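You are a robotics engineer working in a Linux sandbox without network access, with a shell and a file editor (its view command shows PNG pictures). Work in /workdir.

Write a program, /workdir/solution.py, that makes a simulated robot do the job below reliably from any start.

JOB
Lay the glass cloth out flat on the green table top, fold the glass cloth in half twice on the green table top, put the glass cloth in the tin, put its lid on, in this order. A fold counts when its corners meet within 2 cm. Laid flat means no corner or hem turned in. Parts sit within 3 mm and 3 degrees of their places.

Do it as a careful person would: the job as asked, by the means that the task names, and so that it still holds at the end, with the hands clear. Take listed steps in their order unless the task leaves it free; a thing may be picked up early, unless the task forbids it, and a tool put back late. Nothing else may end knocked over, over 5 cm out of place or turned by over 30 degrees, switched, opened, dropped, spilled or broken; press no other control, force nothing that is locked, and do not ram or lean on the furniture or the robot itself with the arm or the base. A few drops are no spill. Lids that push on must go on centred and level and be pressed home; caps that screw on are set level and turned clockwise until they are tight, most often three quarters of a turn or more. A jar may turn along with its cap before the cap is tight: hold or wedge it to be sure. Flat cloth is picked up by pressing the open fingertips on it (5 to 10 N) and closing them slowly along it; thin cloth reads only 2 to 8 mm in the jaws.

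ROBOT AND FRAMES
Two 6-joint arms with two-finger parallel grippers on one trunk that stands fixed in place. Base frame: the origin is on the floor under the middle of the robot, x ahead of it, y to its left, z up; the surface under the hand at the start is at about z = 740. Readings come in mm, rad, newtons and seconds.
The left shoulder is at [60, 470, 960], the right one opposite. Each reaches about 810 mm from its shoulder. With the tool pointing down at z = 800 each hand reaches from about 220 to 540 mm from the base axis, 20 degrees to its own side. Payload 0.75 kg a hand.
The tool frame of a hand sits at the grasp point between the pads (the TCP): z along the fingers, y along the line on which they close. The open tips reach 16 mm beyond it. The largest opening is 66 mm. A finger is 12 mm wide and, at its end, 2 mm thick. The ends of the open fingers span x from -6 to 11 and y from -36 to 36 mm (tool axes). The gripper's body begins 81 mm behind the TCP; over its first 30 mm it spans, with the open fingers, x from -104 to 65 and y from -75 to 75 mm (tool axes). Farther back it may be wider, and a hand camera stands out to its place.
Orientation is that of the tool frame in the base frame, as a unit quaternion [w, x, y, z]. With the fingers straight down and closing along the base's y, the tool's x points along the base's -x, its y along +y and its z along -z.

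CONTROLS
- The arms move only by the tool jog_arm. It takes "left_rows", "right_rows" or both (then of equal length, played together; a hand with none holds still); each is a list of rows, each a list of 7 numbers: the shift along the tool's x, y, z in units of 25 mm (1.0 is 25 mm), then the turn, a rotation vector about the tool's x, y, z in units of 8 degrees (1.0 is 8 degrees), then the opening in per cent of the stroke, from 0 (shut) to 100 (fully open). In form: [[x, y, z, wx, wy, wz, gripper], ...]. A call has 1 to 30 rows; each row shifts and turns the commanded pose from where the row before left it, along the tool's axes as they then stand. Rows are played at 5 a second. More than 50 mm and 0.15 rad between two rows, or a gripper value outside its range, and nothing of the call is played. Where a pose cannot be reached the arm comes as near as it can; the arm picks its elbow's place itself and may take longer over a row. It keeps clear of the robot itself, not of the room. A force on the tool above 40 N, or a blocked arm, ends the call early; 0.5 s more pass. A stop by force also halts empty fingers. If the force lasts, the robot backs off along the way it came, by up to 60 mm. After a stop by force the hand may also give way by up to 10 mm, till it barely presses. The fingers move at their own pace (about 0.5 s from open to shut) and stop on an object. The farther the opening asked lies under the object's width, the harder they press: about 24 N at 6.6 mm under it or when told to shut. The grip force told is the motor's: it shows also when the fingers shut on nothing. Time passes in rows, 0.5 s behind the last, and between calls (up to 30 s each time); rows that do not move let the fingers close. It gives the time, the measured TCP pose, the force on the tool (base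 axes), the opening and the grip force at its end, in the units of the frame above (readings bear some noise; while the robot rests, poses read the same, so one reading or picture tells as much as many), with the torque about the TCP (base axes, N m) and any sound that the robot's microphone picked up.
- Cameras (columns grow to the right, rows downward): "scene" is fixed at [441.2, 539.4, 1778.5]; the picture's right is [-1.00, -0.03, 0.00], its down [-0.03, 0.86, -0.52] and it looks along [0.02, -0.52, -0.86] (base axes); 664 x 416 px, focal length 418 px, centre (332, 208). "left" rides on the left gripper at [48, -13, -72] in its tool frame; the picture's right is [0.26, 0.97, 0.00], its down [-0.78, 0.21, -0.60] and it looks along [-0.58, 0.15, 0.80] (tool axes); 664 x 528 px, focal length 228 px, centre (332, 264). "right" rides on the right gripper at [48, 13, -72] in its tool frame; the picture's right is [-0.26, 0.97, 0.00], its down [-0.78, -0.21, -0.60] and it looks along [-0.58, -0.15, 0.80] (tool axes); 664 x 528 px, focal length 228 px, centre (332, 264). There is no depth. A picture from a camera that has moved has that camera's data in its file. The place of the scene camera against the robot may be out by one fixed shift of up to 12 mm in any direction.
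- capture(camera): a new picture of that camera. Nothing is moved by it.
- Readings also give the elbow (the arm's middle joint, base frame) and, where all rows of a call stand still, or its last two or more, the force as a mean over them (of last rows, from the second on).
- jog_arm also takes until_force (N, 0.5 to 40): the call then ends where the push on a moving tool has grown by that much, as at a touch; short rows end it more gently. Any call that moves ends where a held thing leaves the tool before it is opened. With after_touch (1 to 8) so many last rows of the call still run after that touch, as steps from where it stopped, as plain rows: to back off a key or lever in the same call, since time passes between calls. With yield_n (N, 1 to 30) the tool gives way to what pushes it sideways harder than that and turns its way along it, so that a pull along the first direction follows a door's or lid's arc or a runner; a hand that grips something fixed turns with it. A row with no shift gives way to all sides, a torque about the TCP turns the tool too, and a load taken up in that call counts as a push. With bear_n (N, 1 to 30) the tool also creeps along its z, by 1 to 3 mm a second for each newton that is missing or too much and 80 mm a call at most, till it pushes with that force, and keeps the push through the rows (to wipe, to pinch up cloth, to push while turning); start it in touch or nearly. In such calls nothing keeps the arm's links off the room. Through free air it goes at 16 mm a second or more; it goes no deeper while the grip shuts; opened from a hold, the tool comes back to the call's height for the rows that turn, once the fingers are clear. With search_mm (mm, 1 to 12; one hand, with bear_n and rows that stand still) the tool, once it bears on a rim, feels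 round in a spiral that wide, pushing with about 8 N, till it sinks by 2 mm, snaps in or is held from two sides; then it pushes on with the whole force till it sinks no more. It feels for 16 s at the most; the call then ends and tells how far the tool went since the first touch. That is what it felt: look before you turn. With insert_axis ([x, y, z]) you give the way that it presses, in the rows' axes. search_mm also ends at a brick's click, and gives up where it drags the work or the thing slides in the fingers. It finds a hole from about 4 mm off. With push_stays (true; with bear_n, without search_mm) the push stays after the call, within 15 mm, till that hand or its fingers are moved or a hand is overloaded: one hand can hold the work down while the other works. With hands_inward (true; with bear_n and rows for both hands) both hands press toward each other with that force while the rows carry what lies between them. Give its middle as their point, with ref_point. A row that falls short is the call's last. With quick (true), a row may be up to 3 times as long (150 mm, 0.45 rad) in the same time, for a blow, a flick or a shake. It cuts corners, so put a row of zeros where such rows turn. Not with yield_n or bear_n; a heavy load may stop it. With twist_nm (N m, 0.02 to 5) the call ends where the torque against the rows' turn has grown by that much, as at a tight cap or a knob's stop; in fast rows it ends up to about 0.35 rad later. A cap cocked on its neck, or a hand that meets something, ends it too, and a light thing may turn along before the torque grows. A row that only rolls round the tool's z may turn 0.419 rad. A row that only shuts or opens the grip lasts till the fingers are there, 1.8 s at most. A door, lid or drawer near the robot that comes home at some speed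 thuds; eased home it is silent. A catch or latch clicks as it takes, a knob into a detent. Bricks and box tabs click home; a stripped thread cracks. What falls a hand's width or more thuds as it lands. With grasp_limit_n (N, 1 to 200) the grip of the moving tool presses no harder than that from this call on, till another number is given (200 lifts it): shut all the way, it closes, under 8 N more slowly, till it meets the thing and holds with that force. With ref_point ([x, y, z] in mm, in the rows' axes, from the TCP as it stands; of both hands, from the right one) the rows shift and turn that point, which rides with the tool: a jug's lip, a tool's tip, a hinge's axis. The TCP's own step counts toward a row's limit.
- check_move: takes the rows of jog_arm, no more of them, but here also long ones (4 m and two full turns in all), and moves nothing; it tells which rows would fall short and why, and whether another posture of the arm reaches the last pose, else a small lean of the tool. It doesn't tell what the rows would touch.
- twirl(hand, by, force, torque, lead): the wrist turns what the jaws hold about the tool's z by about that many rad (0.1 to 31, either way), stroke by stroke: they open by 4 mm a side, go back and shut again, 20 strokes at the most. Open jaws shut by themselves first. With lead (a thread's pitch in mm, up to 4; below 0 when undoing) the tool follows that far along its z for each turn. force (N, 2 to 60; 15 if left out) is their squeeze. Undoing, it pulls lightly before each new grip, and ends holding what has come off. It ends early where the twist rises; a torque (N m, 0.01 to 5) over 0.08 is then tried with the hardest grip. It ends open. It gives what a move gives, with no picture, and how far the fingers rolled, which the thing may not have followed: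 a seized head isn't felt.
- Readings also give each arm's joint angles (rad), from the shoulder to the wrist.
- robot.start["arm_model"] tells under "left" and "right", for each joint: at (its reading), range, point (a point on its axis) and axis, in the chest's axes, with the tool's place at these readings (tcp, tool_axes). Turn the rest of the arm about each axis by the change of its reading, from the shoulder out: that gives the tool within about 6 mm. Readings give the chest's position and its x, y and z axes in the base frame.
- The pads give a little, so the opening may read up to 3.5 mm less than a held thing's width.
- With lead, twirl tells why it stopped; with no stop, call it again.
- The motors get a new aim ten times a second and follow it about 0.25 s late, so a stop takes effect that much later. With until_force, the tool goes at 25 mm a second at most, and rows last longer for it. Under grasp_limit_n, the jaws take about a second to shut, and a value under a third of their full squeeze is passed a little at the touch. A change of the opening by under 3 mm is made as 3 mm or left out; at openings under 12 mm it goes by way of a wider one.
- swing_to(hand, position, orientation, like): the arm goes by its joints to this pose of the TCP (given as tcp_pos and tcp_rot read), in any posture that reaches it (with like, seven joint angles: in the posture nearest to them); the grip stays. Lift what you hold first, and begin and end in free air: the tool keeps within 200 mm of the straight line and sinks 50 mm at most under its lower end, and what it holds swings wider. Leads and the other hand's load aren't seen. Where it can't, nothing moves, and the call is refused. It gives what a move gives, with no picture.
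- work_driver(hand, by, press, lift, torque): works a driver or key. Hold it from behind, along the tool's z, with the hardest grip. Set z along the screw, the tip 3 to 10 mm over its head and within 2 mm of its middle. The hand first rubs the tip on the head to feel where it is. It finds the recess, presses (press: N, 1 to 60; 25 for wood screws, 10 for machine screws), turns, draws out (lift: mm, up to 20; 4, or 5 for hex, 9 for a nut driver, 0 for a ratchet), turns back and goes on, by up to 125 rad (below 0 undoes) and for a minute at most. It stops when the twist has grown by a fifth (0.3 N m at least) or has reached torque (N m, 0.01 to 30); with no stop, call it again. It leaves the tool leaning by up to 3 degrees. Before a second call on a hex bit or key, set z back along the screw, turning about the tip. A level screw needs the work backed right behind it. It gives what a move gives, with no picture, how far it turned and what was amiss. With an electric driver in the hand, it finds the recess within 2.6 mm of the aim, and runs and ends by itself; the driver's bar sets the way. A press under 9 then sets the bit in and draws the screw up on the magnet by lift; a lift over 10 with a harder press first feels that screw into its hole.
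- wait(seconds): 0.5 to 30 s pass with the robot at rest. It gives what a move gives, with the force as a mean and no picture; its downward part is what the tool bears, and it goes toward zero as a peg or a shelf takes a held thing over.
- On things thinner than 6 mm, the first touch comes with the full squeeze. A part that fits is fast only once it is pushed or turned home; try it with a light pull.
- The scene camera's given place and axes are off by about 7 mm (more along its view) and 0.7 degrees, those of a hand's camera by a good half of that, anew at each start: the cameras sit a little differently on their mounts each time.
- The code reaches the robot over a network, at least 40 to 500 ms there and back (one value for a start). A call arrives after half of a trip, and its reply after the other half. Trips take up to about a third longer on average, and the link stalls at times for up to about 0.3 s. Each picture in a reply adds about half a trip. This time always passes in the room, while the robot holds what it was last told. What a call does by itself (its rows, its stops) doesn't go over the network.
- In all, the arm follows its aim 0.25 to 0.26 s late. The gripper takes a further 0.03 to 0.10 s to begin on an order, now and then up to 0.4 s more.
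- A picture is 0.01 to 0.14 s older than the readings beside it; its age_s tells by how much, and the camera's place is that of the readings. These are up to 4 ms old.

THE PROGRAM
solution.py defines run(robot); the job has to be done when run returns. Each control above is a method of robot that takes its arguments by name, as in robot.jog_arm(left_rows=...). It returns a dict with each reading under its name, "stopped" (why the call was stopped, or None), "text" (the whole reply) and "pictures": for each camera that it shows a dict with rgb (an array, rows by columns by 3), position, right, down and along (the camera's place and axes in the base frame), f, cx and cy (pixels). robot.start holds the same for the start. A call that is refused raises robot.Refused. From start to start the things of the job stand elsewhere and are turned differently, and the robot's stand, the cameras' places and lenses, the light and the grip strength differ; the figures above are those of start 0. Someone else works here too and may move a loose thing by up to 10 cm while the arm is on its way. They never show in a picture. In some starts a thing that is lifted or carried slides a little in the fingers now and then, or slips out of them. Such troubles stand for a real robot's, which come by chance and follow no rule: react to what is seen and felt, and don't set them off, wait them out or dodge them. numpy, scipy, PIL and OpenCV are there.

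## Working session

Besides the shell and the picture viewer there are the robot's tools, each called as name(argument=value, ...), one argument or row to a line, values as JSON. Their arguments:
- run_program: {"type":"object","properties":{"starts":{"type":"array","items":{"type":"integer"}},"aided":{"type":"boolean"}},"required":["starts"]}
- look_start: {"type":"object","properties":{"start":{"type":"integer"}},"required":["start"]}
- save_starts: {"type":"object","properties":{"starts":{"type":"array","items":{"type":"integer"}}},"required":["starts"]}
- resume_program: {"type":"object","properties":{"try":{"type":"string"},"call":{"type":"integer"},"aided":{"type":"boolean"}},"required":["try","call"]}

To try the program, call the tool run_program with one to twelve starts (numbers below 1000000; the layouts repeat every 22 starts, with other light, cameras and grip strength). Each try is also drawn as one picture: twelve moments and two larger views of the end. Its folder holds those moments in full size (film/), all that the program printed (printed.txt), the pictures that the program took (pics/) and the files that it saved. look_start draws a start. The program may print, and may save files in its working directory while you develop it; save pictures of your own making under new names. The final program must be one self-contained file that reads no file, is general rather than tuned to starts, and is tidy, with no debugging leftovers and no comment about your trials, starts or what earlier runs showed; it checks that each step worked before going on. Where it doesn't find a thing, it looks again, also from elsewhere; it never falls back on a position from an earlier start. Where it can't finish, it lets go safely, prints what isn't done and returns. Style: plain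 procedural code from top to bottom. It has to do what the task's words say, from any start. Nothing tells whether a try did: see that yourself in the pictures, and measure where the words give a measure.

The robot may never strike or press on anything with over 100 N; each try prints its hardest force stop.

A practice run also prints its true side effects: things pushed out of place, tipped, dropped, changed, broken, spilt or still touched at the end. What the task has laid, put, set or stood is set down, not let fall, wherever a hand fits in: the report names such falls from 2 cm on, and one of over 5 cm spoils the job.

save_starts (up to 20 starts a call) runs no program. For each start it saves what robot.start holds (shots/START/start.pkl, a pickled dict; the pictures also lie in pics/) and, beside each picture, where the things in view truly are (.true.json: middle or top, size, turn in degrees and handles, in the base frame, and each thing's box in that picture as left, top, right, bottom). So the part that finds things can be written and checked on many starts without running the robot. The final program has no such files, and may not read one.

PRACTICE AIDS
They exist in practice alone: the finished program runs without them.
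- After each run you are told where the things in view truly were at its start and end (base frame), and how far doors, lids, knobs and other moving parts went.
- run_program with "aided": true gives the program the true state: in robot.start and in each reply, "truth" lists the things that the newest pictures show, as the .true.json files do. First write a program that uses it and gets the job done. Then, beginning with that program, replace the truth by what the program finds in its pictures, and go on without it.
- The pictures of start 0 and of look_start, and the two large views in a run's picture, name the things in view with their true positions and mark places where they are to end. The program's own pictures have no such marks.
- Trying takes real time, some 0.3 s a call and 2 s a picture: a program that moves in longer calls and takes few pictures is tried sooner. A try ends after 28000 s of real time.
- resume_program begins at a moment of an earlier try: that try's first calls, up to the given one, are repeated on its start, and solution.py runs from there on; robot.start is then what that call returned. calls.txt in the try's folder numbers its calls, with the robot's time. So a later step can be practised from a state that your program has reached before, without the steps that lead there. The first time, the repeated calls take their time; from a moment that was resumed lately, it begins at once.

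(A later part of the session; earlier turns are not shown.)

```bash
cd /workdir; cat dev/parts/p1*.py dev/parts/p2*.py
```

```text
"""Lay the glass cloth flat, fold it twice, put it in the tin and put the lid on.

Lengths are in mm and angles in degrees; places are in the base frame. The pose
of a hand is the point between its fingertips together with the tool's axes.
"""
import cv2
import numpy as np
from scipy.ndimage import gaussian_filter1d, map_coordinates
from scipy.optimize import least_squares
from scipy.spatial.transform import Rotation

HANDS = ("left", "right")
SIDE = {"left": 1.0, "right": -1.0}
OTHER = {"left": "right", "right": "left"}
UP = np.array([0.0, 0.0, 1.0])

# The arms and their grippers.
UPPER_ARM, FOREARM, WRIST_TO_TCP = 305.9, 300.0, 200.0
STROKE = 66.0
TIP = np.array([4.0, 0.0, 16.0])
GRIPPER_HULL = np.array([[x, s * y, z] for s in (1, -1) for x, y, z in (
    (56, 27, -64), (68, 27, -80), (20, 75, -81), (-20, 75, -81),
    (-104, 25, -81), (-132, 25, -105), (18, 45, -40), (-18, 45, -40))], float)
FINGER_HULL = np.array([[4, y, z] for y in (-16, 16) for z in (16, -24)], float)
GRIPPER_BALLS = np.array([
    (0, 0, -5, 20), (0, 22, -50, 20), (0, -22, -50, 20), (58, 0, -76, 32), (-50, 0, -118, 20),
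    (-102, 0, -116, 33), (0, 0, -130, 38), (0, 0, -165, 40), (0, 0, -200, 45),
    *((0, y, -95, 22) for y in (-60, -30, 0, 30, 60))], float)
BALL_RADII = np.r_[GRIPPER_BALLS[:, 3], np.full(5, 48.0)]
STAND_FRONT, STAND_TOP = 184.0, 865.0

# The things of the job.
TABLE = 740.0
CLOTH, STRIPE = 346.0, 8.0
TIN_HALF, TIN_RIM = 112.7, 790.0
LID_HALF, LID_PLATE, KNOB_TOP, KNOB_WIDTH = 114.0, 751.0, 774.0, 24.0

state = {}


class Unfinished(Exception):
    """A step of the job cannot be done."""


# ---------------------------------------------------------------- geometry

def unit(v):
    return np.asarray(v, float) / (np.linalg.norm(v, axis=-1, keepdims=True) + 1e-9)


def dot(a, b):
    return (a * b).sum(axis=-1)


def distance(a, b):
    return np.linalg.norm(np.subtract(a, b), axis=-1)


def at(xy, z):
    return np.array([xy[0], xy[1], z], float)


def direction(angle):
    return np.array([np.cos(np.radians(angle)), np.sin(np.radians(angle))])


def bearing(v):
    return np.degrees(np.arctan2(v[1], v[0]))


def wrapped(angle, period=360.0):
    return (angle + period / 2) % period - period / 2


def about_z(angle):
    return Rotation.from_euler("z", angle, degrees=True).as_matrix()


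def tool_axes(heading, tilt=0.0, roll=0.0):
    """Fingers down, leaning by tilt toward heading and closing across it; roll leans them sideways."""
    angles = np.stack(np.broadcast_arrays(heading, roll, np.negative(tilt)), axis=-1)
    return Rotation.from_euler("ZXY", angles, degrees=True).as_matrix() @ np.diag([-1.0, 1.0, -1.0])


def heading_of(axes):
    return bearing(axes[:, 1]) - 90


def angle_between(axes, other):
    return np.degrees(np.arccos(np.clip(((axes * other).sum(axis=(-1, -2)) - 1) / 2, -1, 1)))


# ---------------------------------------------------------------- arm model

def azimuth(hand, place):
    return bearing(np.asarray(place)[:2] - state["shoulder"][hand][:2])


def joint_lines(hand, tcp, axes):
    """Axis and a point on it for each of the six joints, from the shoulder out."""
    shoulder, fingers = state["shoulder"][hand], axes[..., 2]
    wrist = tcp - WRIST_TO_TCP * fingers
    arm = wrist - shoulder
    out, span = unit(arm * [1, 1, 0]), np.linalg.norm(arm, axis=-1)
    cosine = (span ** 2 + UPPER_ARM ** 2 - FOREARM ** 2) / (2 * span * UPPER_ARM)
    rise = (np.arctan2(arm[..., 2], dot(arm, out)) + np.arccos(np.minimum(cosine, 1.0)))[..., None]
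    elbow = shoulder + UPPER_ARM * (np.cos(rise) * out + np.sin(rise) * UP)
    forearm, across = unit(wrist - elbow), np.cross(UP, out)
    return [(UP, shoulder), (across, shoulder), (across, elbow), (forearm, wrist),
            (unit(np.cross(forearm, fingers)), wrist), (fingers, wrist)]


def wrist_roll(hand, tip, axes):
    bend = joint_lines(hand, tip - axes @ TIP, axes)[4][0]
    return np.degrees(np.arctan2(dot(bend, axes[..., 0]), dot(bend, axes[..., 1])))


def within_reach(hand, tip, axes, margin=0.0):
    lines = joint_lines(hand, tip - axes @ TIP, axes)
    (_, shoulder), (across, _), (_, elbow), (forearm, wrist), (bend, _), (fingers, _) = lines
    return ((distance(wrist, shoulder) < 586 - margin) & (elbow[..., 2] > shoulder[2] + 60)
            & (dot(forearm, fingers) > -0.5) & (dot(forearm, fingers) < 0.975)
            & (dot(bend, across) > 0.25) & (np.abs(wrist_roll(hand, tip, axes)) < 150))


def misalignment(lines, offsets):
    """Rigid motion of the tool that results from offsets of the joint readings."""
    turn, shift = np.eye(3), np.zeros(3)
    for (axis, point), offset in list(zip(lines, offsets))[::-1]:
        step = cv2.Rodrigues(np.radians(offset) * axis)[0]
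        turn, shift = step @ turn, step @ (shift - point) + point
    return turn, shift


def read_pose(hand):
    w, x, y, z = state["readings"][hand + "_tcp_rot"]
    return (np.array(state["readings"][hand + "_tcp_pos"], float),
            Rotation.from_quat([x, y, z, w]).as_matrix())


def corrected(hand, tcp, axes):
    turn, shift = misalignment(joint_lines(hand, tcp, axes), state["offsets"][hand])
    return turn @ (tcp + axes @ TIP) + shift, turn @ axes


def pose_of(hand):
    """Where the fingertips truly are."""
    return corrected(hand, *read_pose(hand))


def aim_of(hand):
    """Where the fingertips were last sent."""
    return corrected(hand, *state["aim"][hand])


def as_read(hand, tip, axes):
    """The readings at which the fingertips truly have this pose."""
    tcp, read = tip - axes @ TIP, axes
    for _ in range(4):
        turn, shift = misalignment(joint_lines(hand, tcp, read), state["offsets"][hand])
        tcp, read = turn.T @ (tip - axes @ TIP - shift), turn.T @ axes
    return tcp, read


def turn_between(hand, start, end):
    """The turn from one pose to another (in tool axes) that does not pass the wrist's stop."""
    turn = Rotation.from_matrix(start[1].T @ end[1]).as_rotvec()
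    (base, roll), (last_base, last_roll) = (
        (azimuth(hand, tip), wrapped(heading_of(axes) - azimuth(hand, tip)))
        for tip, axes in (start[:2], end[:2]))
    swing = wrapped(last_base - base) + last_roll - roll
    if abs(swing) > 100 and swing * (start[1] @ turn)[2] < 0:
        turn -= 2 * np.pi * unit(turn)
    return turn


def on_gripper(tip, axes, points):
    """Where points given in the tool's frame are."""
    return tip + (points - TIP) @ np.swapaxes(axes, -1, -2)


def clear_of_things(tip, axes):
    """Whether the gripper stays off the table, the stand and the tin's walls."""
    body, fingers = on_gripper(tip, axes, GRIPPER_HULL), on_gripper(tip, axes, FINGER_HULL)
    blocked = (body[..., 2] < TABLE + 20) | (body[..., 0] < STAND_FRONT) & (body[..., 2] < STAND_TOP)
    blocked = blocked.any(axis=-1)
    for points, inside in ((body, 0), (fingers, TIN_HALF - 12)) if "tin" in state else ():
        off_centre = square_distance(points[..., :2], state["tin"])
        blocked |= ((off_centre > inside) & (off_centre < TIN_HALF + 12)
                    & (points[..., 2] < TIN_RIM + 10)).any(axis=-1)
    return ~blocked


def square_distance(points, place):
    """Half the side of the square about place (x, y, yaw) on which each point lies."""
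    return np.abs((points - place[:2]) @ about_z(place[2])[:2, :2]).max(axis=-1)


def least_tilt(hand, tip, heading, low=0, high=45, margin=0.0):
    """The most upright tilt with which the hand gets there, or None."""
    for tilt in range(low, high + 1, 3):
        axes = tool_axes(heading, tilt)
        if within_reach(hand, tip, axes, margin):
            return tilt if clear_of_things(tip, axes) else None
    return None


def arm_balls(hand, tip, axes):
    """The centres of balls with BALL_RADII that cover the gripper and the forearm."""
    (_, elbow), (_, wrist) = joint_lines(hand, tip - axes @ TIP, axes)[2:4]
    return np.concatenate([on_gripper(tip, axes, GRIPPER_BALLS[:, :3]),
                           np.linspace(wrist, elbow, 6, axis=-2)[..., 1:, :]], axis=-2)


def gap_between(one, other):
    """The free space between two arms given as balls; one may be a stack of them."""
    return (distance(one[..., None, :], other) - BALL_RADII[:, None] - BALL_RADII).min(axis=(-1, -2))


def postures(hand, tip, candidates, costs, margin=0.0):
    """Those of the candidate axes with which a hand can be at tip and their costs, cheapest first."""
    usable = within_reach(hand, tip, candidates, margin) & clear_of_things(tip, candidates)
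    order = np.flatnonzero(usable & np.isfinite(costs))
    order = order[np.argsort(costs[order])][:500]
    return candidates[order], costs[order]


def keep_apart(tips, ways):
    """The cheapest postures in which the hands don't touch, as (axes by hand, cost), or None."""
    if not all(len(costs) for _, costs in ways.values()):
        return None
    if len(ways) == 1:
        (hand, (candidates, costs)), = ways.items()
        return {hand: candidates[0]}, costs[0]
    (left, left_costs), (right, right_costs) = ways["left"], ways["right"]
    left_balls = arm_balls("left", tips["left"], left)
    best, least = None, np.inf
    for axes, cost, balls in zip(right, right_costs, arm_balls("right", tips["right"], right)):
        count = np.searchsorted(left_costs, least - cost)
        if count == 0:
            break
        gaps = gap_between(left_balls[:count], balls)
        totals = np.where(gaps > 20, cost + left_costs[:count] + 1.5 * np.maximum(40 - gaps, 0), np.inf)
        if totals.min() < least:
            best, least = {"left": left[np.argmin(totals)], "right": axes}, totals.min()
    return best and (best, least)


# ---------------------------------------------------------------- moving

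def grip_width(hand):
    return state["readings"][hand + "_grip_width"]


def follow(paths, speed=240.0, rest=0, **options):
    """Take hands through their waypoints (tip, axes, opening); None keeps a value.

    The hands' paths have equally many waypoints and are played together.
    Returns False if the motion was stopped early.
    """
    rows = {hand: [] for hand in paths}
    for waypoints in zip(*paths.values()):
        legs, count = {}, 1
        for hand, (tip, axes, opening) in zip(paths, waypoints):
            last_tip, last_axes = aim_of(hand)
            goal = as_read(hand, last_tip if tip is None else np.asarray(tip, float),
                           last_axes if axes is None else axes)
            start = state["aim"][hand]
            shift = goal[0] - start[0]
            turn = turn_between(hand, start, goal)
            count = max(count, int(np.linalg.norm(shift) / (speed / 5)) + 1,
                        int(np.degrees(np.linalg.norm(turn)) / 8.4) + 1)
            legs[hand] = (start[1], shift, turn)
            state["aim"][hand] = goal
            if opening is not None:
                state["opening"][hand] = min(100.0, 100.0 * opening / STROKE)
        for hand, (axes, shift, turn) in legs.items():
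            for _ in range(count):
                row = [*(axes.T @ shift / count / 25), *(np.degrees(turn) / count / 8)]
                rows[hand].append([float(v) for v in row + [state["opening"][hand]]])
                axes = axes @ cv2.Rodrigues(turn / count)[0]
    for hand in rows:
        rows[hand] += [[0.0] * 6 + [float(state["opening"][hand])]] * rest
    arrived = True
    for first in range(0, len(next(iter(rows.values()))), 30):
        batch = {hand + "_rows": rows[hand][first:first + 30] for hand in rows}
        reply = state["readings"] = state["robot"].jog_arm(**batch, **options)
        arrived = not reply["stopped"] and "out of reach" not in reply["text"]
        if not arrived:
            break
    if not arrived or any(distance(read_pose(hand)[0], state["aim"][hand][0]) > 45 for hand in paths):
        note("LOST", reply["stopped"], [(h, read_pose(h)[0], state["aim"][h][0]) for h in paths], [l for l in reply["text"].split("\n") if not l.startswith(("left_", "right_", "chest", "time", "truth"))][:3])  #D
        lose_aim(paths)
        arrived = False
    trace(paths)  #D
    return arrived


def lose_aim(hands):
    """After a motion that ended early, all that is known of the hands' aims is where they are."""
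    for hand in hands:
        state["aim"][hand] = read_pose(hand)
        state["adrift"].add(hand)


def regain_aim(hand):
    """Send a hand in free air to its aim outright, so that later steps start from a known pose."""
    tcp, axes = state["aim"][hand]
    try:
        state["readings"] = state["robot"].swing_to(
            hand=hand, position=tcp.tolist(), like=[*state["readings"][hand + "_joint angles"][:-1], 0.0],
            orientation=np.roll(Rotation.from_matrix(axes).as_quat(), 1).tolist())
        state["adrift"].discard(hand)
    except state["robot"].Refused as refusal:
        note("REFUSED", refusal)  #D
        lose_aim([hand])


def move(goals, speed=240.0, rest=0, **options):
    return follow({hand: [goal] for hand, goal in goals.items()}, speed, rest, **options)


def set_grip(hands, opening):
    """Open or shut the fingers; if a stop halts them on the way, they are told again."""
    return any(move({hand: (None, None, opening) for hand in hands}, rest=2) for _ in range(3))


def come_down(hand, tip, axes, tolerance):
    """Lower a hand onto a pose in free air, which friction and weight hold it off.

    Each descent comes the same way and allows for what the last one missed by.
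    """
    aim, aside = tip + 5 * UP, at(8 * direction(azimuth(hand, tip) + 90), 0)
    for _ in range(5):
        follow({hand: [(aim + aside + 30 * UP, axes, None), (aim + 14 * UP, None, None), (aim, None, None)]},
               speed=80, rest=2)
        miss = tip - pose_of(hand)[0]
        note("came down", miss)  #D
        if np.linalg.norm(miss * [1, 1, 0.5]) < tolerance:
            return
        aim = aim + np.clip(miss, -12, 12)


def parking(hand):
    """A pose back over the stand, out of the scene camera's view of the table."""
    return np.array([150.0, SIDE[hand] * 200, 930.0]), tool_axes(-SIDE[hand] * 70), STROKE


def drawn_in(hand, tip, axes):
    """The tip, or if the arm can't stretch so far, a point that much nearer the shoulder."""
    inward = at(unit(state["shoulder"][hand][:2] - tip[:2]), 0)
    return next((tip + step * inward for step in range(0, 90, 10)
                 if within_reach(hand, tip + step * inward, axes)), tip)


def route(hand, start, goal, height):
    """Waypoints from one pose to another by way of that height."""
    far = distance(goal[0][:2], start[0][:2]) > 60
    rise, over = (drawn_in(hand, at(tip, max(tip[2], height)), axes) if far else tip
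                  for tip, axes in (start[:2], goal[:2]))
    return [(rise, start[1], None), (over, *goal[1:]), goal]


def crowding(stages, height):
    """How badly the arms get in each other's way if they go to these goals in turn."""
    poses, total = {hand: aim_of(hand) for hand in HANDS}, 0.0
    for goals in stages:
        paths = {hand: route(hand, poses[hand], goals[hand], height) for hand in goals}
        for leg in range(3):
            ends = dict(poses, **{hand: paths[hand][leg][:2] for hand in goals})
            for share in np.linspace(0.125, 1, 8):
                balls = []
                for hand in HANDS:
                    (tip, axes), end = poses[hand], ends[hand][0]
                    turn = cv2.Rodrigues(share * turn_between(hand, poses[hand], ends[hand]))[0]
                    balls.append(arm_balls(hand, tip + share * (end - tip), axes @ turn))
                total += max(14 - gap_between(*balls), 0)
            poses = ends
    return total


def travel(goals, height=880.0):
    """Go to poses (tip, axes, opening), one hand after the other if they would meet."""
    choices = [[goals]]
    for hand in goals:
        other = OTHER[hand]
        in_turn = [{hand: goals[hand]}] + ([{other: goals[other]}] if other in goals else [])
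        choices += [in_turn, [{other: parking(other)}] + in_turn]
    if crowding(choices[0], height) > 0:
        choices.sort(key=lambda stages: crowding(stages, height) + 3 * len(stages))
        note("crowded", [(len(s), crowding(s, height)) for s in choices])  #D
    for stage in choices[0]:
        if not any(follow({hand: route(hand, aim_of(hand), goal, height + extra)
                           for hand, goal in stage.items()}) for extra in (0, 30)):
            for hand in stage:
                if aim_of(hand)[0][2] > TABLE + 130 and state["opening"][hand] > 0:
                    state["aim"][hand] = as_read(hand, *parking(hand)[:2])
                    regain_aim(hand)
            return False
        for hand in state["adrift"] & set(stage):
            regain_aim(hand)
    return True


def park(hands):
    return travel({hand: parking(hand) for hand in hands}, height=920.0)

# ---------------------------------------------------------------- pictures

def colour_classes(shot):
    """Sort the pixels into green table, blue tinware and white or red cloth."""
    smooth = cv2.GaussianBlur(shot["rgb"].astype(np.float32), (0, 0), 0.7)
    log = np.log(smooth + 6)
    green = log[..., 1] - (log[..., 0] + log[..., 2]) / 2
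    blue = log[..., 2] - log[..., 0]
    table = (green > 0.14) & (smooth[..., 1] > 70)
    if shot["camera"] not in state["table colour"] or table.mean() > 0.2:
        state["table colour"][shot["camera"]] = [
            np.median(channel[table]) for channel in (green, blue, smooth[..., 1])]
    green0, blue0, light = state["table colour"][shot["camera"]]
    shot["smooth"], shot["light"] = smooth, light
    shot["green"] = (green > green0 - 0.11) & (smooth[..., 1] > 0.2 * light)
    shot["blue"] = ~shot["green"] & (blue > blue0 + 0.14) & (smooth[..., 2] > 0.12 * light)
    shot["white"] = ~shot["green"] & (blue < blue0 + 0.06) & (smooth.max(axis=2) > 0.55 * light)
    red = log[..., 0] - log[..., 1]
    shot["red"] = np.clip(red - np.median(red[shot["white"]]) if shot["white"].any() else red, 0, 0.5)


def prepare(camera, picture):
    shot = {"camera": camera, "rgb": picture["rgb"], "f": picture["f"],
            "centre": np.array([picture["cx"], picture["cy"]], float),
            "position": np.array(picture["position"], float),
            "axes": np.array([picture[k] for k in ("right", "down", "along")], float).T}
    colour_classes(shot)
    if camera in HANDS:
        shot["tcp"], shot["tool"] = read_pose(camera)
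        shot["lines"] = joint_lines(camera, shot["tcp"], shot["tool"])
        if grip_width(camera) > 60:
            measure_mount(shot)
    return shot


def snap(camera):
    reply = state["robot"].capture(camera=camera)
    record(camera, reply)  #D
    return prepare(camera, reply["pictures"][camera])


def camera_pose(shot):
    """The calibrated place and axes of the camera that took the picture."""
    camera = shot["camera"]
    offsets = state["offsets"][camera]
    if camera == "scene":
        turn = cv2.Rodrigues(np.radians(offsets[3:]))[0]
        return shot["position"] + offsets[:3], turn @ shot["axes"]
    turn, shift = misalignment(shot["lines"], offsets)
    position = shot["position"] + shot["tool"] @ state["mount"][camera]
    return turn @ position + shift, turn @ shot["axes"]


def project(shot, points, camera=None):
    position, axes = camera or camera_pose(shot)
    seen = (points - position) @ axes
    return seen[..., :2] / np.maximum(seen[..., 2:], 1.0) * shot["f"] + shot["centre"]


def on_plane(shot, pixels, z):
    """Where the rays through these pixels meet the level plane at height z."""
    position, axes = camera_pose(shot)
    flat = (np.atleast_2d(pixels) - shot["centre"]) / shot["f"]
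    rays = np.c_[flat, np.ones(len(flat))] @ axes.T
    return position[:2] + rays[:, :2] * (z - position[2]) / np.minimum(rays[:, 2:], -0.05)


def measure_mount(shot):
    """Learn how the camera sits on its hand from the open fingertips in the picture."""
    hand = shot["camera"]
    half = grip_width(hand) / 2 + 0.5
    tips = shot["tcp"] + np.array([[8.6, half, 16.7], [8.6, -half, 16.7]]) @ shot["tool"].T

    def seen_with(mount):
        return project(shot, tips, (shot["position"] + shot["tool"] @ mount, shot["axes"]))

    nominal, found = seen_with(np.zeros(3)), []
    for pixel, opposite in zip(nominal, nominal[::-1]):
        left, top = (pixel - 32).astype(int)
        window = shot["smooth"][top:top + 65, left:left + 65].max(axis=2)
        dark, bright = np.percentile(window, [6, 65])
        if dark > 0.6 * bright:
            return
        rows, cols = np.nonzero(largest_blob(window < (dark + bright) / 2))
        end = np.argmax(0.6 * np.sign(opposite[0] - pixel[0]) * cols - rows)
        if min(cols[end], rows[end], 64 - cols[end]) < 3:
            return
        found.append([left + cols[end] + 0.5, top + rows[end] + 0.5])
    fit = least_squares(lambda mount: (seen_with(mount) - found).ravel(), np.zeros(3))
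    if np.abs(fit.fun).max() < 2 and np.linalg.norm(fit.x) < 14:
        state["mounts seen"][hand].append(fit.x)
        state["mount"][hand] = np.median(state["mounts seen"][hand], axis=0)


def largest_blob(mask):
    count, labels, stats, _ = cv2.connectedComponentsWithStats(mask.astype(np.uint8))
    return labels == 1 + np.argmax(stats[1:, 4]) if count > 1 else mask


def outlines(mask):
    found, _ = cv2.findContours(mask.astype(np.uint8), cv2.RETR_EXTERNAL, cv2.CHAIN_APPROX_NONE)
    return sorted((c[:, 0] for c in found), key=cv2.contourArea, reverse=True)


def viewpoint(hand, target, standoff, heading=None, low=0):
    """A pose from which the hand's camera sees the target clear of the fingers."""
    headings = [azimuth(hand, target)] if heading is None else [heading, azimuth(hand, target)]
    for heading in headings:
        for tilt in range(low, 66, 3):
            axes = tool_axes(heading, tilt)
            lens = target - standoff * axes @ unit([-0.085, 0.0, 1.0])
            tip = lens + axes @ (TIP - [48.0, 0.0, -72.0])
            if within_reach(hand, tip, axes):
                return tip, axes, STROKE
    raise Unfinished("a place is too far off to look at")


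# ---------------------------------------------------------------- tin and lid

def solid(kind, place, lift=0.0):
    """Corners of the tin or of the lid's plate, standing at place (x, y, yaw)."""
    if kind == "tin":
        quarter, levels = [(TIN_HALF - 4.5, TIN_HALF), (TIN_HALF, TIN_HALF - 4.5)], (TABLE, TIN_RIM)
    else:
        quarter, levels = [(LID_HALF, LID_HALF)], (LID_PLATE - 2, LID_PLATE + 0.5)
    corners = np.array([[sx * x, sy * y, z + lift] for x, y in quarter
                        for sx in (1, -1) for sy in (1, -1) for z in levels])
    return corners @ about_z(place[2]).T + at(place, 0)


def hull_distance(corners, pixels):
    """Signed distance of each pixel from the convex outline of the corners."""
    hull = corners[cv2.convexHull(corners.astype(np.float32), returnPoints=False)[:, 0]]
    sides = np.roll(hull, -1, axis=0) - hull
    normals = np.c_[sides[:, 1], -sides[:, 0]] / np.linalg.norm(sides, axis=1)[:, None]
    return (pixels @ normals.T - (normals * hull).sum(axis=1)).max(axis=1)


def blue_edge(shot, outline):
    """The parts of a blue blob's outline that border on the table, to a fraction of a pixel."""
    along = np.roll(outline, -4, axis=0) - np.roll(outline, 4, axis=0)
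    normals = np.c_[-along[:, 1], along[:, 0]] / (np.linalg.norm(along, axis=1)[:, None] + 1e-9)
    probes = outline[:, None] + np.arange(-3, 4.1, 0.5)[:, None] * normals[:, None]
    rows, cols = probes[..., 1], probes[..., 0]
    blueness = shot["smooth"][..., 2] - shot["smooth"][..., 1]
    profile = map_coordinates(blueness, [rows, cols], order=1, mode="nearest")
    inner, outer = profile[:, :2].mean(axis=1), profile[:, -2:].mean(axis=1)
    on_table = map_coordinates(shot["green"].astype(np.uint8), [rows[:, -1], cols[:, -1]], order=0)
    share = np.clip((profile - outer[:, None]) / (inner - outer + 1e-6)[:, None], 0, 1)
    edge = outline + (share.sum(axis=1) * 0.5 - 3.25)[:, None] * normals + 0.5
    return edge[(on_table > 0) & (inner - outer > 15)]


def blue_blobs(shot):
    """The outlines of all blue things in the picture, and their edges against the table."""
    blobs = [c for c in outlines(shot["blue"]) if cv2.contourArea(c) > 150]
    return blobs, np.vstack([np.zeros((0, 2))] + [blue_edge(shot, c) for c in blobs])


def shows_knob(shot, place):
    """Whether there is something dark where the knob of a lid at this place would be."""
    def brightness(radius, heights):
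        probes = np.array([at(place[:2] + radius * direction(angle), z)
                           for angle in range(0, 360, 30) for z in heights])
        return map_coordinates(shot["smooth"][..., 2], project(shot, probes).T[::-1] - 0.5, order=1)

    note("knob", shot["camera"], place, np.percentile(brightness(6, (756, 764, 772)), 30) / np.median(brightness(45, [751])))  #D
    return np.percentile(brightness(6, (756, 764, 772)), 30) < 0.8 * np.median(brightness(45, [751]))


def find(shot, kind, near=None, lift=0.0):
    """Fit the tin or the lid, raised by lift, to the picture. Returns (place, edge pixels) or None."""
    top = lift + (TIN_RIM if kind == "tin" else LID_PLATE)
    blobs, edges = blue_blobs(shot)
    best = None
    for blob in blobs[:4]:
        spread = on_plane(shot, blob, top).astype(np.float32)
        middle, size, yaw = cv2.minAreaRect(spread)
        starts = [np.array([*middle, yaw])] if 120 < max(size) < 400 else []
        if near is not None and np.median(square_distance(spread, near)) < 170:
            starts.append(np.array(near, float))
        for place in starts:
            for reach in (190, 165):
                edge = edges[square_distance(on_plane(shot, edges, top), place) < reach]
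                if len(edge) < 60:
                    break
                edge = edge[::len(edge) // 150 + 1]
                fit = least_squares(lambda p: hull_distance(project(shot, solid(kind, p, lift)), edge),
                                    place, loss="soft_l1", f_scale=0.5)
                place = fit.x
            else:
                scale = np.linalg.norm(camera_pose(shot)[0] - at(place, top)) / shot["f"]
                misfit = np.percentile(np.abs(fit.fun), 70) * scale
                local = (on_plane(shot, edge, top) - place[:2]) @ about_z(place[2])[:2, :2]
                sure = 0.1 < np.mean(np.abs(local[:, 0]) > np.abs(local[:, 1])) < 0.9
                if near is None:
                    likely = shows_knob(shot, place) == (kind == "lid")
                else:
                    likely = np.linalg.norm(place[:2] - near[:2]) < 150
                if sure and likely and misfit < 18 and (best is None or misfit < best[0]):
                    best = (misfit, place, edge[np.abs(fit.fun) * scale < 3 * misfit + 3])
    note("find", shot["camera"], kind, best and best[:2], best and len(best[2]))  #D
    return best and best[1:]


def calibrate():
    """Fit the scene camera's pose and the joints' offsets to all sightings of tin and lid.

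    A sighting is a thing at rest with its edges in pictures from several cameras.
    """
    sightings, cameras = state["sightings"], ("scene",) + HANDS
    spread = np.array([7, 7, 8, 0.45, 0.45, 0.45] + [1.5, 0.6, 0.6, 3.5, 2.5, 4.0] * 2)
    working = {}
    for hand in HANDS:
        tcp = at(state["shoulder"][hand][:2] + 500 * direction(-SIDE[hand] * 40), TABLE + 20)
        working[hand] = tcp, joint_lines(hand, tcp, tool_axes(0))

    def misfits(values):
        state["offsets"].update(zip(cameras, values[:18].reshape(3, 6)))
        terms = [0.3 * values[:18] / spread]
        for hand, (tcp, lines) in working.items():
            turn, shift = misalignment(lines, state["offsets"][hand])
            terms.append(0.3 * (turn @ tcp + shift - tcp) / 4.0)
        for sighting, place in zip(sightings, values[18:].reshape(-1, 3)):
            sighting["place"] = place
            for shot, edge in sighting["views"]:
                error = hull_distance(project(shot, solid(sighting["kind"], place)), edge)
                terms.append(error / (1 + error ** 2) ** 0.25 * np.sqrt(25 / len(edge)))
        return np.concatenate(terms)

    first = np.concatenate([state["offsets"][c] for c in cameras] + [s["place"] for s in sightings])
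    fit = least_squares(misfits, first, max_nfev=25)
    misfits(fit.x)
    note("calibrated", state["offsets"], state["mount"], [s["place"] for s in sightings], fit.cost)  #D


def find_table(shot):
    """The green top's extent: least and greatest x and y."""
    green = cv2.morphologyEx(shot["green"].astype(np.uint8), cv2.MORPH_OPEN, np.ones((5, 5)))
    rim = on_plane(shot, outlines(green)[0] + 0.5, TABLE)
    return np.percentile(rim, [3, 97], axis=0)
```

```bash
cd /workdir; cat dev/parts/p3*.py dev/parts/p4*.py
```

```text
# ---------------------------------------------------------------- seeing the cloth

def table_view(shots, centre, half, cell, z=TABLE + 2):
    """A plan of the table about centre, each cell from the picture that sees it best.

    It holds the cloth's outline in steps of 1 mm, counter-clockwise, for each point
    of it whether bare table is seen beside it, and how red the cloth is in each cell.
    """
    steps = np.arange(-half, half + cell / 2, cell)
    grid = np.dstack(np.meshgrid(centre[0] + steps, centre[1] + steps, [z]))
    best, share, red = np.zeros((3,) + grid.shape[:2])
    picture = np.zeros(grid.shape, np.uint8)  #D
    for shot in shots:
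        pixels = (project(shot, grid) - 0.5).astype(np.float32)
        tinware = cv2.morphologyEx(shot["blue"].astype(np.uint8), cv2.MORPH_OPEN, np.ones((7, 7)))
        masks = shot["white"], shot["green"] | (tinware > 0)
        known = cv2.morphologyEx((masks[0] | masks[1]).astype(np.uint8), cv2.MORPH_OPEN, np.ones((3, 3)))
        white, green = (cv2.remap((mask * known).astype(np.float32), pixels, None, cv2.INTER_LINEAR)
                        for mask in masks)
        ray = camera_pose(shot)[0] - grid
        merit = (white + green > 0.8) * ray[..., 2] ** 2 / np.linalg.norm(ray, axis=2) ** 3
        picture[(merit > best) | (best == 0)] = cv2.remap(shot["rgb"], pixels, None, cv2.INTER_LINEAR)[(merit > best) | (best == 0)]  #D
        share = np.where(merit > best, white / (white + green + 1e-6), share)
        red = np.where(merit > best, cv2.remap(shot["red"], pixels, None, cv2.INTER_LINEAR), red)
        best = np.maximum(best, merit)
    on_top = np.all((grid[..., :2] > state["top"][0] + 4) & (grid[..., :2] < state["top"][1] + 3), axis=2)
    view = {"origin": grid[0, 0, :2], "cell": cell, "known": (best > 0) & on_top, "outline": None}
    view["rgb"] = picture  #D
    cloth = (view["known"] & (share > 0.5)).astype(np.uint8)
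    bare = (view["known"] & (share <= 0.5)).astype(np.uint8)
    view["cloth"], view["red"] = cloth.astype(float), cloth * red
    size = 2 * int(1 + 4 / cell) + 1
    cloth = cv2.morphologyEx(cloth, cv2.MORPH_CLOSE, np.ones((size, size))) & (1 - bare)
    blobs = outlines(cloth)
    if not blobs or cv2.contourArea(blobs[0]) * cell ** 2 < 400:
        return view
    ring = blobs[0][::-1]
    seen = cv2.dilate(bare, np.ones((size + 4, size + 4)))[ring[:, 1], ring[:, 0]]
    ring = gaussian_filter1d(view["origin"] + cell * ring, 0.8, axis=0, mode="wrap")
    arc = np.r_[0, np.cumsum(np.linalg.norm(np.diff(ring, axis=0), axis=1))]
    even = np.arange(0.0, arc[-1])
    view["outline"] = np.c_[np.interp(even, arc, ring[:, 0]), np.interp(even, arc, ring[:, 1])]
    view["seen"] = np.interp(even, arc, seen) > 0.5
    moments = cv2.moments(view["outline"].astype(np.float32))
    view["area"] = moments["m00"]
    view["centre"] = np.array([moments["m10"], moments["m01"]]) / moments["m00"]
    return view


def opening_angles(outline, span):
    """The inner angle at each point of an outline, between the points span mm either side."""
    ahead = np.roll(outline, -span, axis=0) - outline
    behind = np.roll(outline, span, axis=0) - outline
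    angles = (bearing(behind.T) - bearing(ahead.T)) % 360
    return angles, bearing(ahead.T) + angles / 2


def corners_of(view, widest=150):
    """The pointed places of the cloth's outline."""
    outline = view["outline"]
    if outline is None:
        return []
    fine, _ = opening_angles(outline, 14)
    middle, inward = opening_angles(outline, 30)
    coarse, _ = opening_angles(outline, 60)
    pointed = (fine + middle) / 2
    corners = []
    for index in np.argsort(pointed):
        if pointed[index] > widest:
            break
        around = np.arange(index - 22, index + 23) % len(outline)
        if pointed[index] <= pointed[around].min() and view["seen"][around[10:-10]].mean() > 0.8:
            corners.append({"place": outline[index], "inward": inward[index], "index": index,
                            "angles": np.array([fine[index], middle[index], coarse[index]])})
    return corners


def redness(view, starts, inward):
    """How red the cloth is, on average, along a line from each of the starts toward that bearing."""
    points = starts[:, None] + np.arange(6.0, 56.0)[:, None] * direction(inward)
    cells = ((points - view["origin"]) / view["cell"]).T[::-1]
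    red, cloth = (map_coordinates(view[key], cells, order=1).sum(axis=0) for key in ("red", "cloth"))
    return red / np.maximum(cloth, 20)


def rectangle(view, angle):
    """The corners of a rectangle of cloth whose far side lies toward about that bearing.

    They are the near left, near right, far right and far left one, each where two sides
    would meet. A corner tells how far the cloth falls short of it and how bent the side after it is.
    """
    outline = view["outline"]
    angle += wrapped(cv2.minAreaRect(outline.astype(np.float32))[2] - angle, 90)
    ends = [np.argmax(outline @ direction(angle + turn)) for turn in (135, 225, 315, 45)]
    lines, bends = [], []
    for first, last in zip(ends, np.roll(ends, -1)):
        side = np.roll(outline, -first, axis=0)[:(last - first) % len(outline)]
        if len(side) < 60:
            return None
        side = side[len(side) // 7:-(len(side) // 7)]
        normal = np.linalg.svd(side - side.mean(axis=0), full_matrices=False)[2][1]
        lines.append(np.r_[normal, side.mean(axis=0) @ normal])
        bends.append(np.abs(side @ normal - lines[-1][2]).max())
    meeting = np.stack([np.roll(lines, 1, axis=0), lines], axis=1)
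    if np.abs(np.linalg.det(meeting[..., :2])).min() < 0.7:
        return None
    places = np.linalg.solve(meeting[..., :2], meeting[..., 2:])[..., 0]
    ahead = np.roll(places, -1, axis=0) - places
    inward = unit(ahead) - np.roll(unit(ahead), 1, axis=0)
    return [{"place": place, "inward": bearing(way), "side": np.linalg.norm(side), "bend": bend,
             "missing": -cv2.pointPolygonTest(outline.astype(np.float32), place.tolist(), True)}
            for place, way, side, bend in zip(places, inward, ahead, bends)]

# ---------------------------------------------------------------- the lid

def locate(kind):
    """The rough place of the tin or lid: from the scene camera, else from the hands."""
    found = find(snap("scene"), kind)
    if not found:
        park(HANDS)
        found = find(snap("scene"), kind)
    for hand in HANDS:
        for y in (350, 150, -50):
            if not found:
                park([OTHER[hand]])
                travel({hand: viewpoint(hand, np.array([450.0, SIDE[hand] * y, TABLE]), 480)})
                found = find(snap(hand), kind)
    if not found:
        raise Unfinished("the %s is nowhere to be seen" % kind)
    return found[0]


def sight(kind, place, cameras):
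    """Measure a thing with several cameras at once and calibrate them against it.

    Returns its place, or None if the first camera does not see it.
    """
    views = []
    for camera in cameras:
        shot = snap(camera)
        found = find(shot, kind, place)
        if found:
            views.append((shot, found[1]))
            place = found[0] if camera == cameras[0] else place
        elif camera == cameras[0]:
            return None
    state["sightings"].append({"kind": kind, "place": place, "views": views})
    calibrate()
    true_thing("tin" if kind == "tin" else "tin lid")  #D
    return state["sightings"][-1]["place"]


def measure_lid(hand, place):
    """Look at the lid from above with one hand and from the side with the other."""
    for _ in range(3):
        target = at(place, LID_PLATE)
        travel({hand: viewpoint(hand, target, 400),
                OTHER[hand]: viewpoint(OTHER[hand], target, 560, low=39)})
        seen = sight("lid", place, (hand, OTHER[hand], "scene"))
        if seen is not None:
            return seen
        place = locate("lid")
    raise Unfinished("the lid cannot be measured")


def measure_tin(place):
    for _ in range(3):
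        travel({"right": viewpoint("right", at(place, TIN_RIM), 380)})
        seen = sight("tin", place, ("right",))
        if seen is not None and np.linalg.norm(seen[:2] - place[:2]) < 45:
            state["tin"] = seen
            return
        place = locate("tin") if seen is None else seen
    raise Unfinished("the tin cannot be measured")


def holds_knob(hand):
    return abs(grip_width(hand) - KNOB_WIDTH) < 4.5


def knob_axes(hand, place):
    """The tool axes with which a hand takes the knob of a lid at that place."""
    heading = azimuth(hand, place)
    tilt = least_tilt(hand, at(place, KNOB_TOP), heading, margin=12)
    if tilt is None:
        raise Unfinished("the lid is out of reach")
    return tool_axes(heading, tilt)


def find_knob(shot, near, lift):
    """Where the knob stands, a hole in the blue of a lid raised by lift, or None."""
    blobs, nesting = cv2.findContours(shot["blue"].astype(np.uint8), cv2.RETR_CCOMP, cv2.CHAIN_APPROX_NONE)
    for blob, (*_, parent) in zip(blobs, nesting[0] if blobs else ()):
        rim = on_plane(shot, blob[:, 0] + 0.5, (LID_PLATE + KNOB_TOP) / 2 + lift + 2)
        middle, size, _ = cv2.minAreaRect(rim.astype(np.float32))
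        if parent >= 0 and 20 < min(size) < 33 and max(size) < 55 and distance(middle, near[:2]) < 90:
            return np.array(middle)
    return None


def take_knob(hand, place, lift=0.0, goal=None):
    """Grip the lid, which lies lift over the table, by its knob, in the posture for a goal. Returns where it lay."""
    for _ in range(5):
        axes, top = knob_axes(hand, place if goal is None else goal), KNOB_TOP + lift
        travel({hand: (at(place, top + 75), axes, STROKE)})
        shot = snap(hand)
        found, knob = find(shot, "lid", place, lift), find_knob(shot, place, lift)
        true_thing("tin lid"); note("knob at", knob)  #D
        if not found and knob is None:
            place = locate("lid")
            continue
        seen = found[0] if found else place
        if knob is not None and distance(knob, seen[:2]) > 8:
            seen = np.r_[knob, seen[2]]
        place, moved = seen, distance(seen[:2], place[:2])
        if moved > 25:
            continue
        tip = at(place, top - 7) + 8 * axes[:, 2]
        come_down(hand, tip, axes, tolerance=2.5)
        set_grip([hand], 0)
        if holds_knob(hand):
            return place
        set_grip([hand], STROKE)
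        move({hand: (tip + 90 * UP, axes, STROKE)})
    raise Unfinished("the lid's knob cannot be gripped")


def lid_carried_to(hand, place, goals):
    """The hand's pose that puts the gripped lid on the first goal (x, y, yaw) within reach."""
    tip, axes = pose_of(hand)
    axes = aim_of(hand)[1]
    for goal in goals:
        turns = wrapped(goal[2] - place[2], 90) + np.array([0, -90, 90])
        wanted = azimuth(hand, goal) - bearing(-axes[:, 0])
        for turn in sorted(turns, key=lambda t: abs(wrapped(t - wanted))):
            end = at(goal, 0) + about_z(turn) @ (tip - at(place, 0)), about_z(turn) @ axes
            if within_reach(hand, *end) and within_reach(hand, end[0] + 30 * UP, end[1]):
                return end
    raise Unfinished("there is no place for the lid within reach")


def shift_lid(hand, place, goals):
    """Move the lid over the table to one of the goals, low enough not to fall."""
    for _ in range(4):
        place = take_knob(hand, place)
        tip, axes = lid_carried_to(hand, place, goals)
        follow({hand: [(aim_of(hand)[0] + 28 * UP, None, None), (tip + 24 * UP, axes, None)]}, speed=150)
        carried = holds_knob(hand)
        if carried:
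            move({hand: (tip - 7 * UP, axes, None)}, speed=60)
        set_grip([hand], STROKE)
        move({hand: (tip + 95 * UP, axes, STROKE)})
        found = find(snap(hand), "lid", at(tip, goals[0][2]))
        true_thing("tin lid")  #D
        place = found[0] if found else locate("lid")
        if np.linalg.norm(place[:2] - tip[:2]) < 25 and abs(wrapped(place[2] - goals[0][2], 90)) < 12:
            return place
    raise Unfinished("the lid cannot be moved")


def beside_tin():
    """The y at which the free part of the table begins."""
    return solid("tin", state["tin"])[:, 1].max()


def make_room():
    """Find the things, choose where the cloth is to lie and put the lid aside."""
    park(HANDS)
    lid, tin = locate("lid"), locate("tin")
    lid = measure_lid("left", lid)
    measure_tin(tin)
    state["top"] = find_table(snap("scene"))
    side = state["top"][1, 1] - LID_HALF - 6
    nearest = beside_tin() + CLOTH / 2 + 40
    state["middle"] = max(nearest, min(0.0, side - LID_HALF - CLOTH / 2 - 42))
    note("top", state["top"], "middle", state["middle"])  #D
    y = min(side, state["middle"] + CLOTH / 2 + LID_HALF + 130)
    if solid("lid", lid)[:, 1].min() < max(state["middle"], 50) + CLOTH / 2 + 60:
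        lid = shift_lid("left", lid, [np.array([x, y, 0.0]) for x in (590, 570, 550, 530, 490)])
    state["lid"] = lid
```

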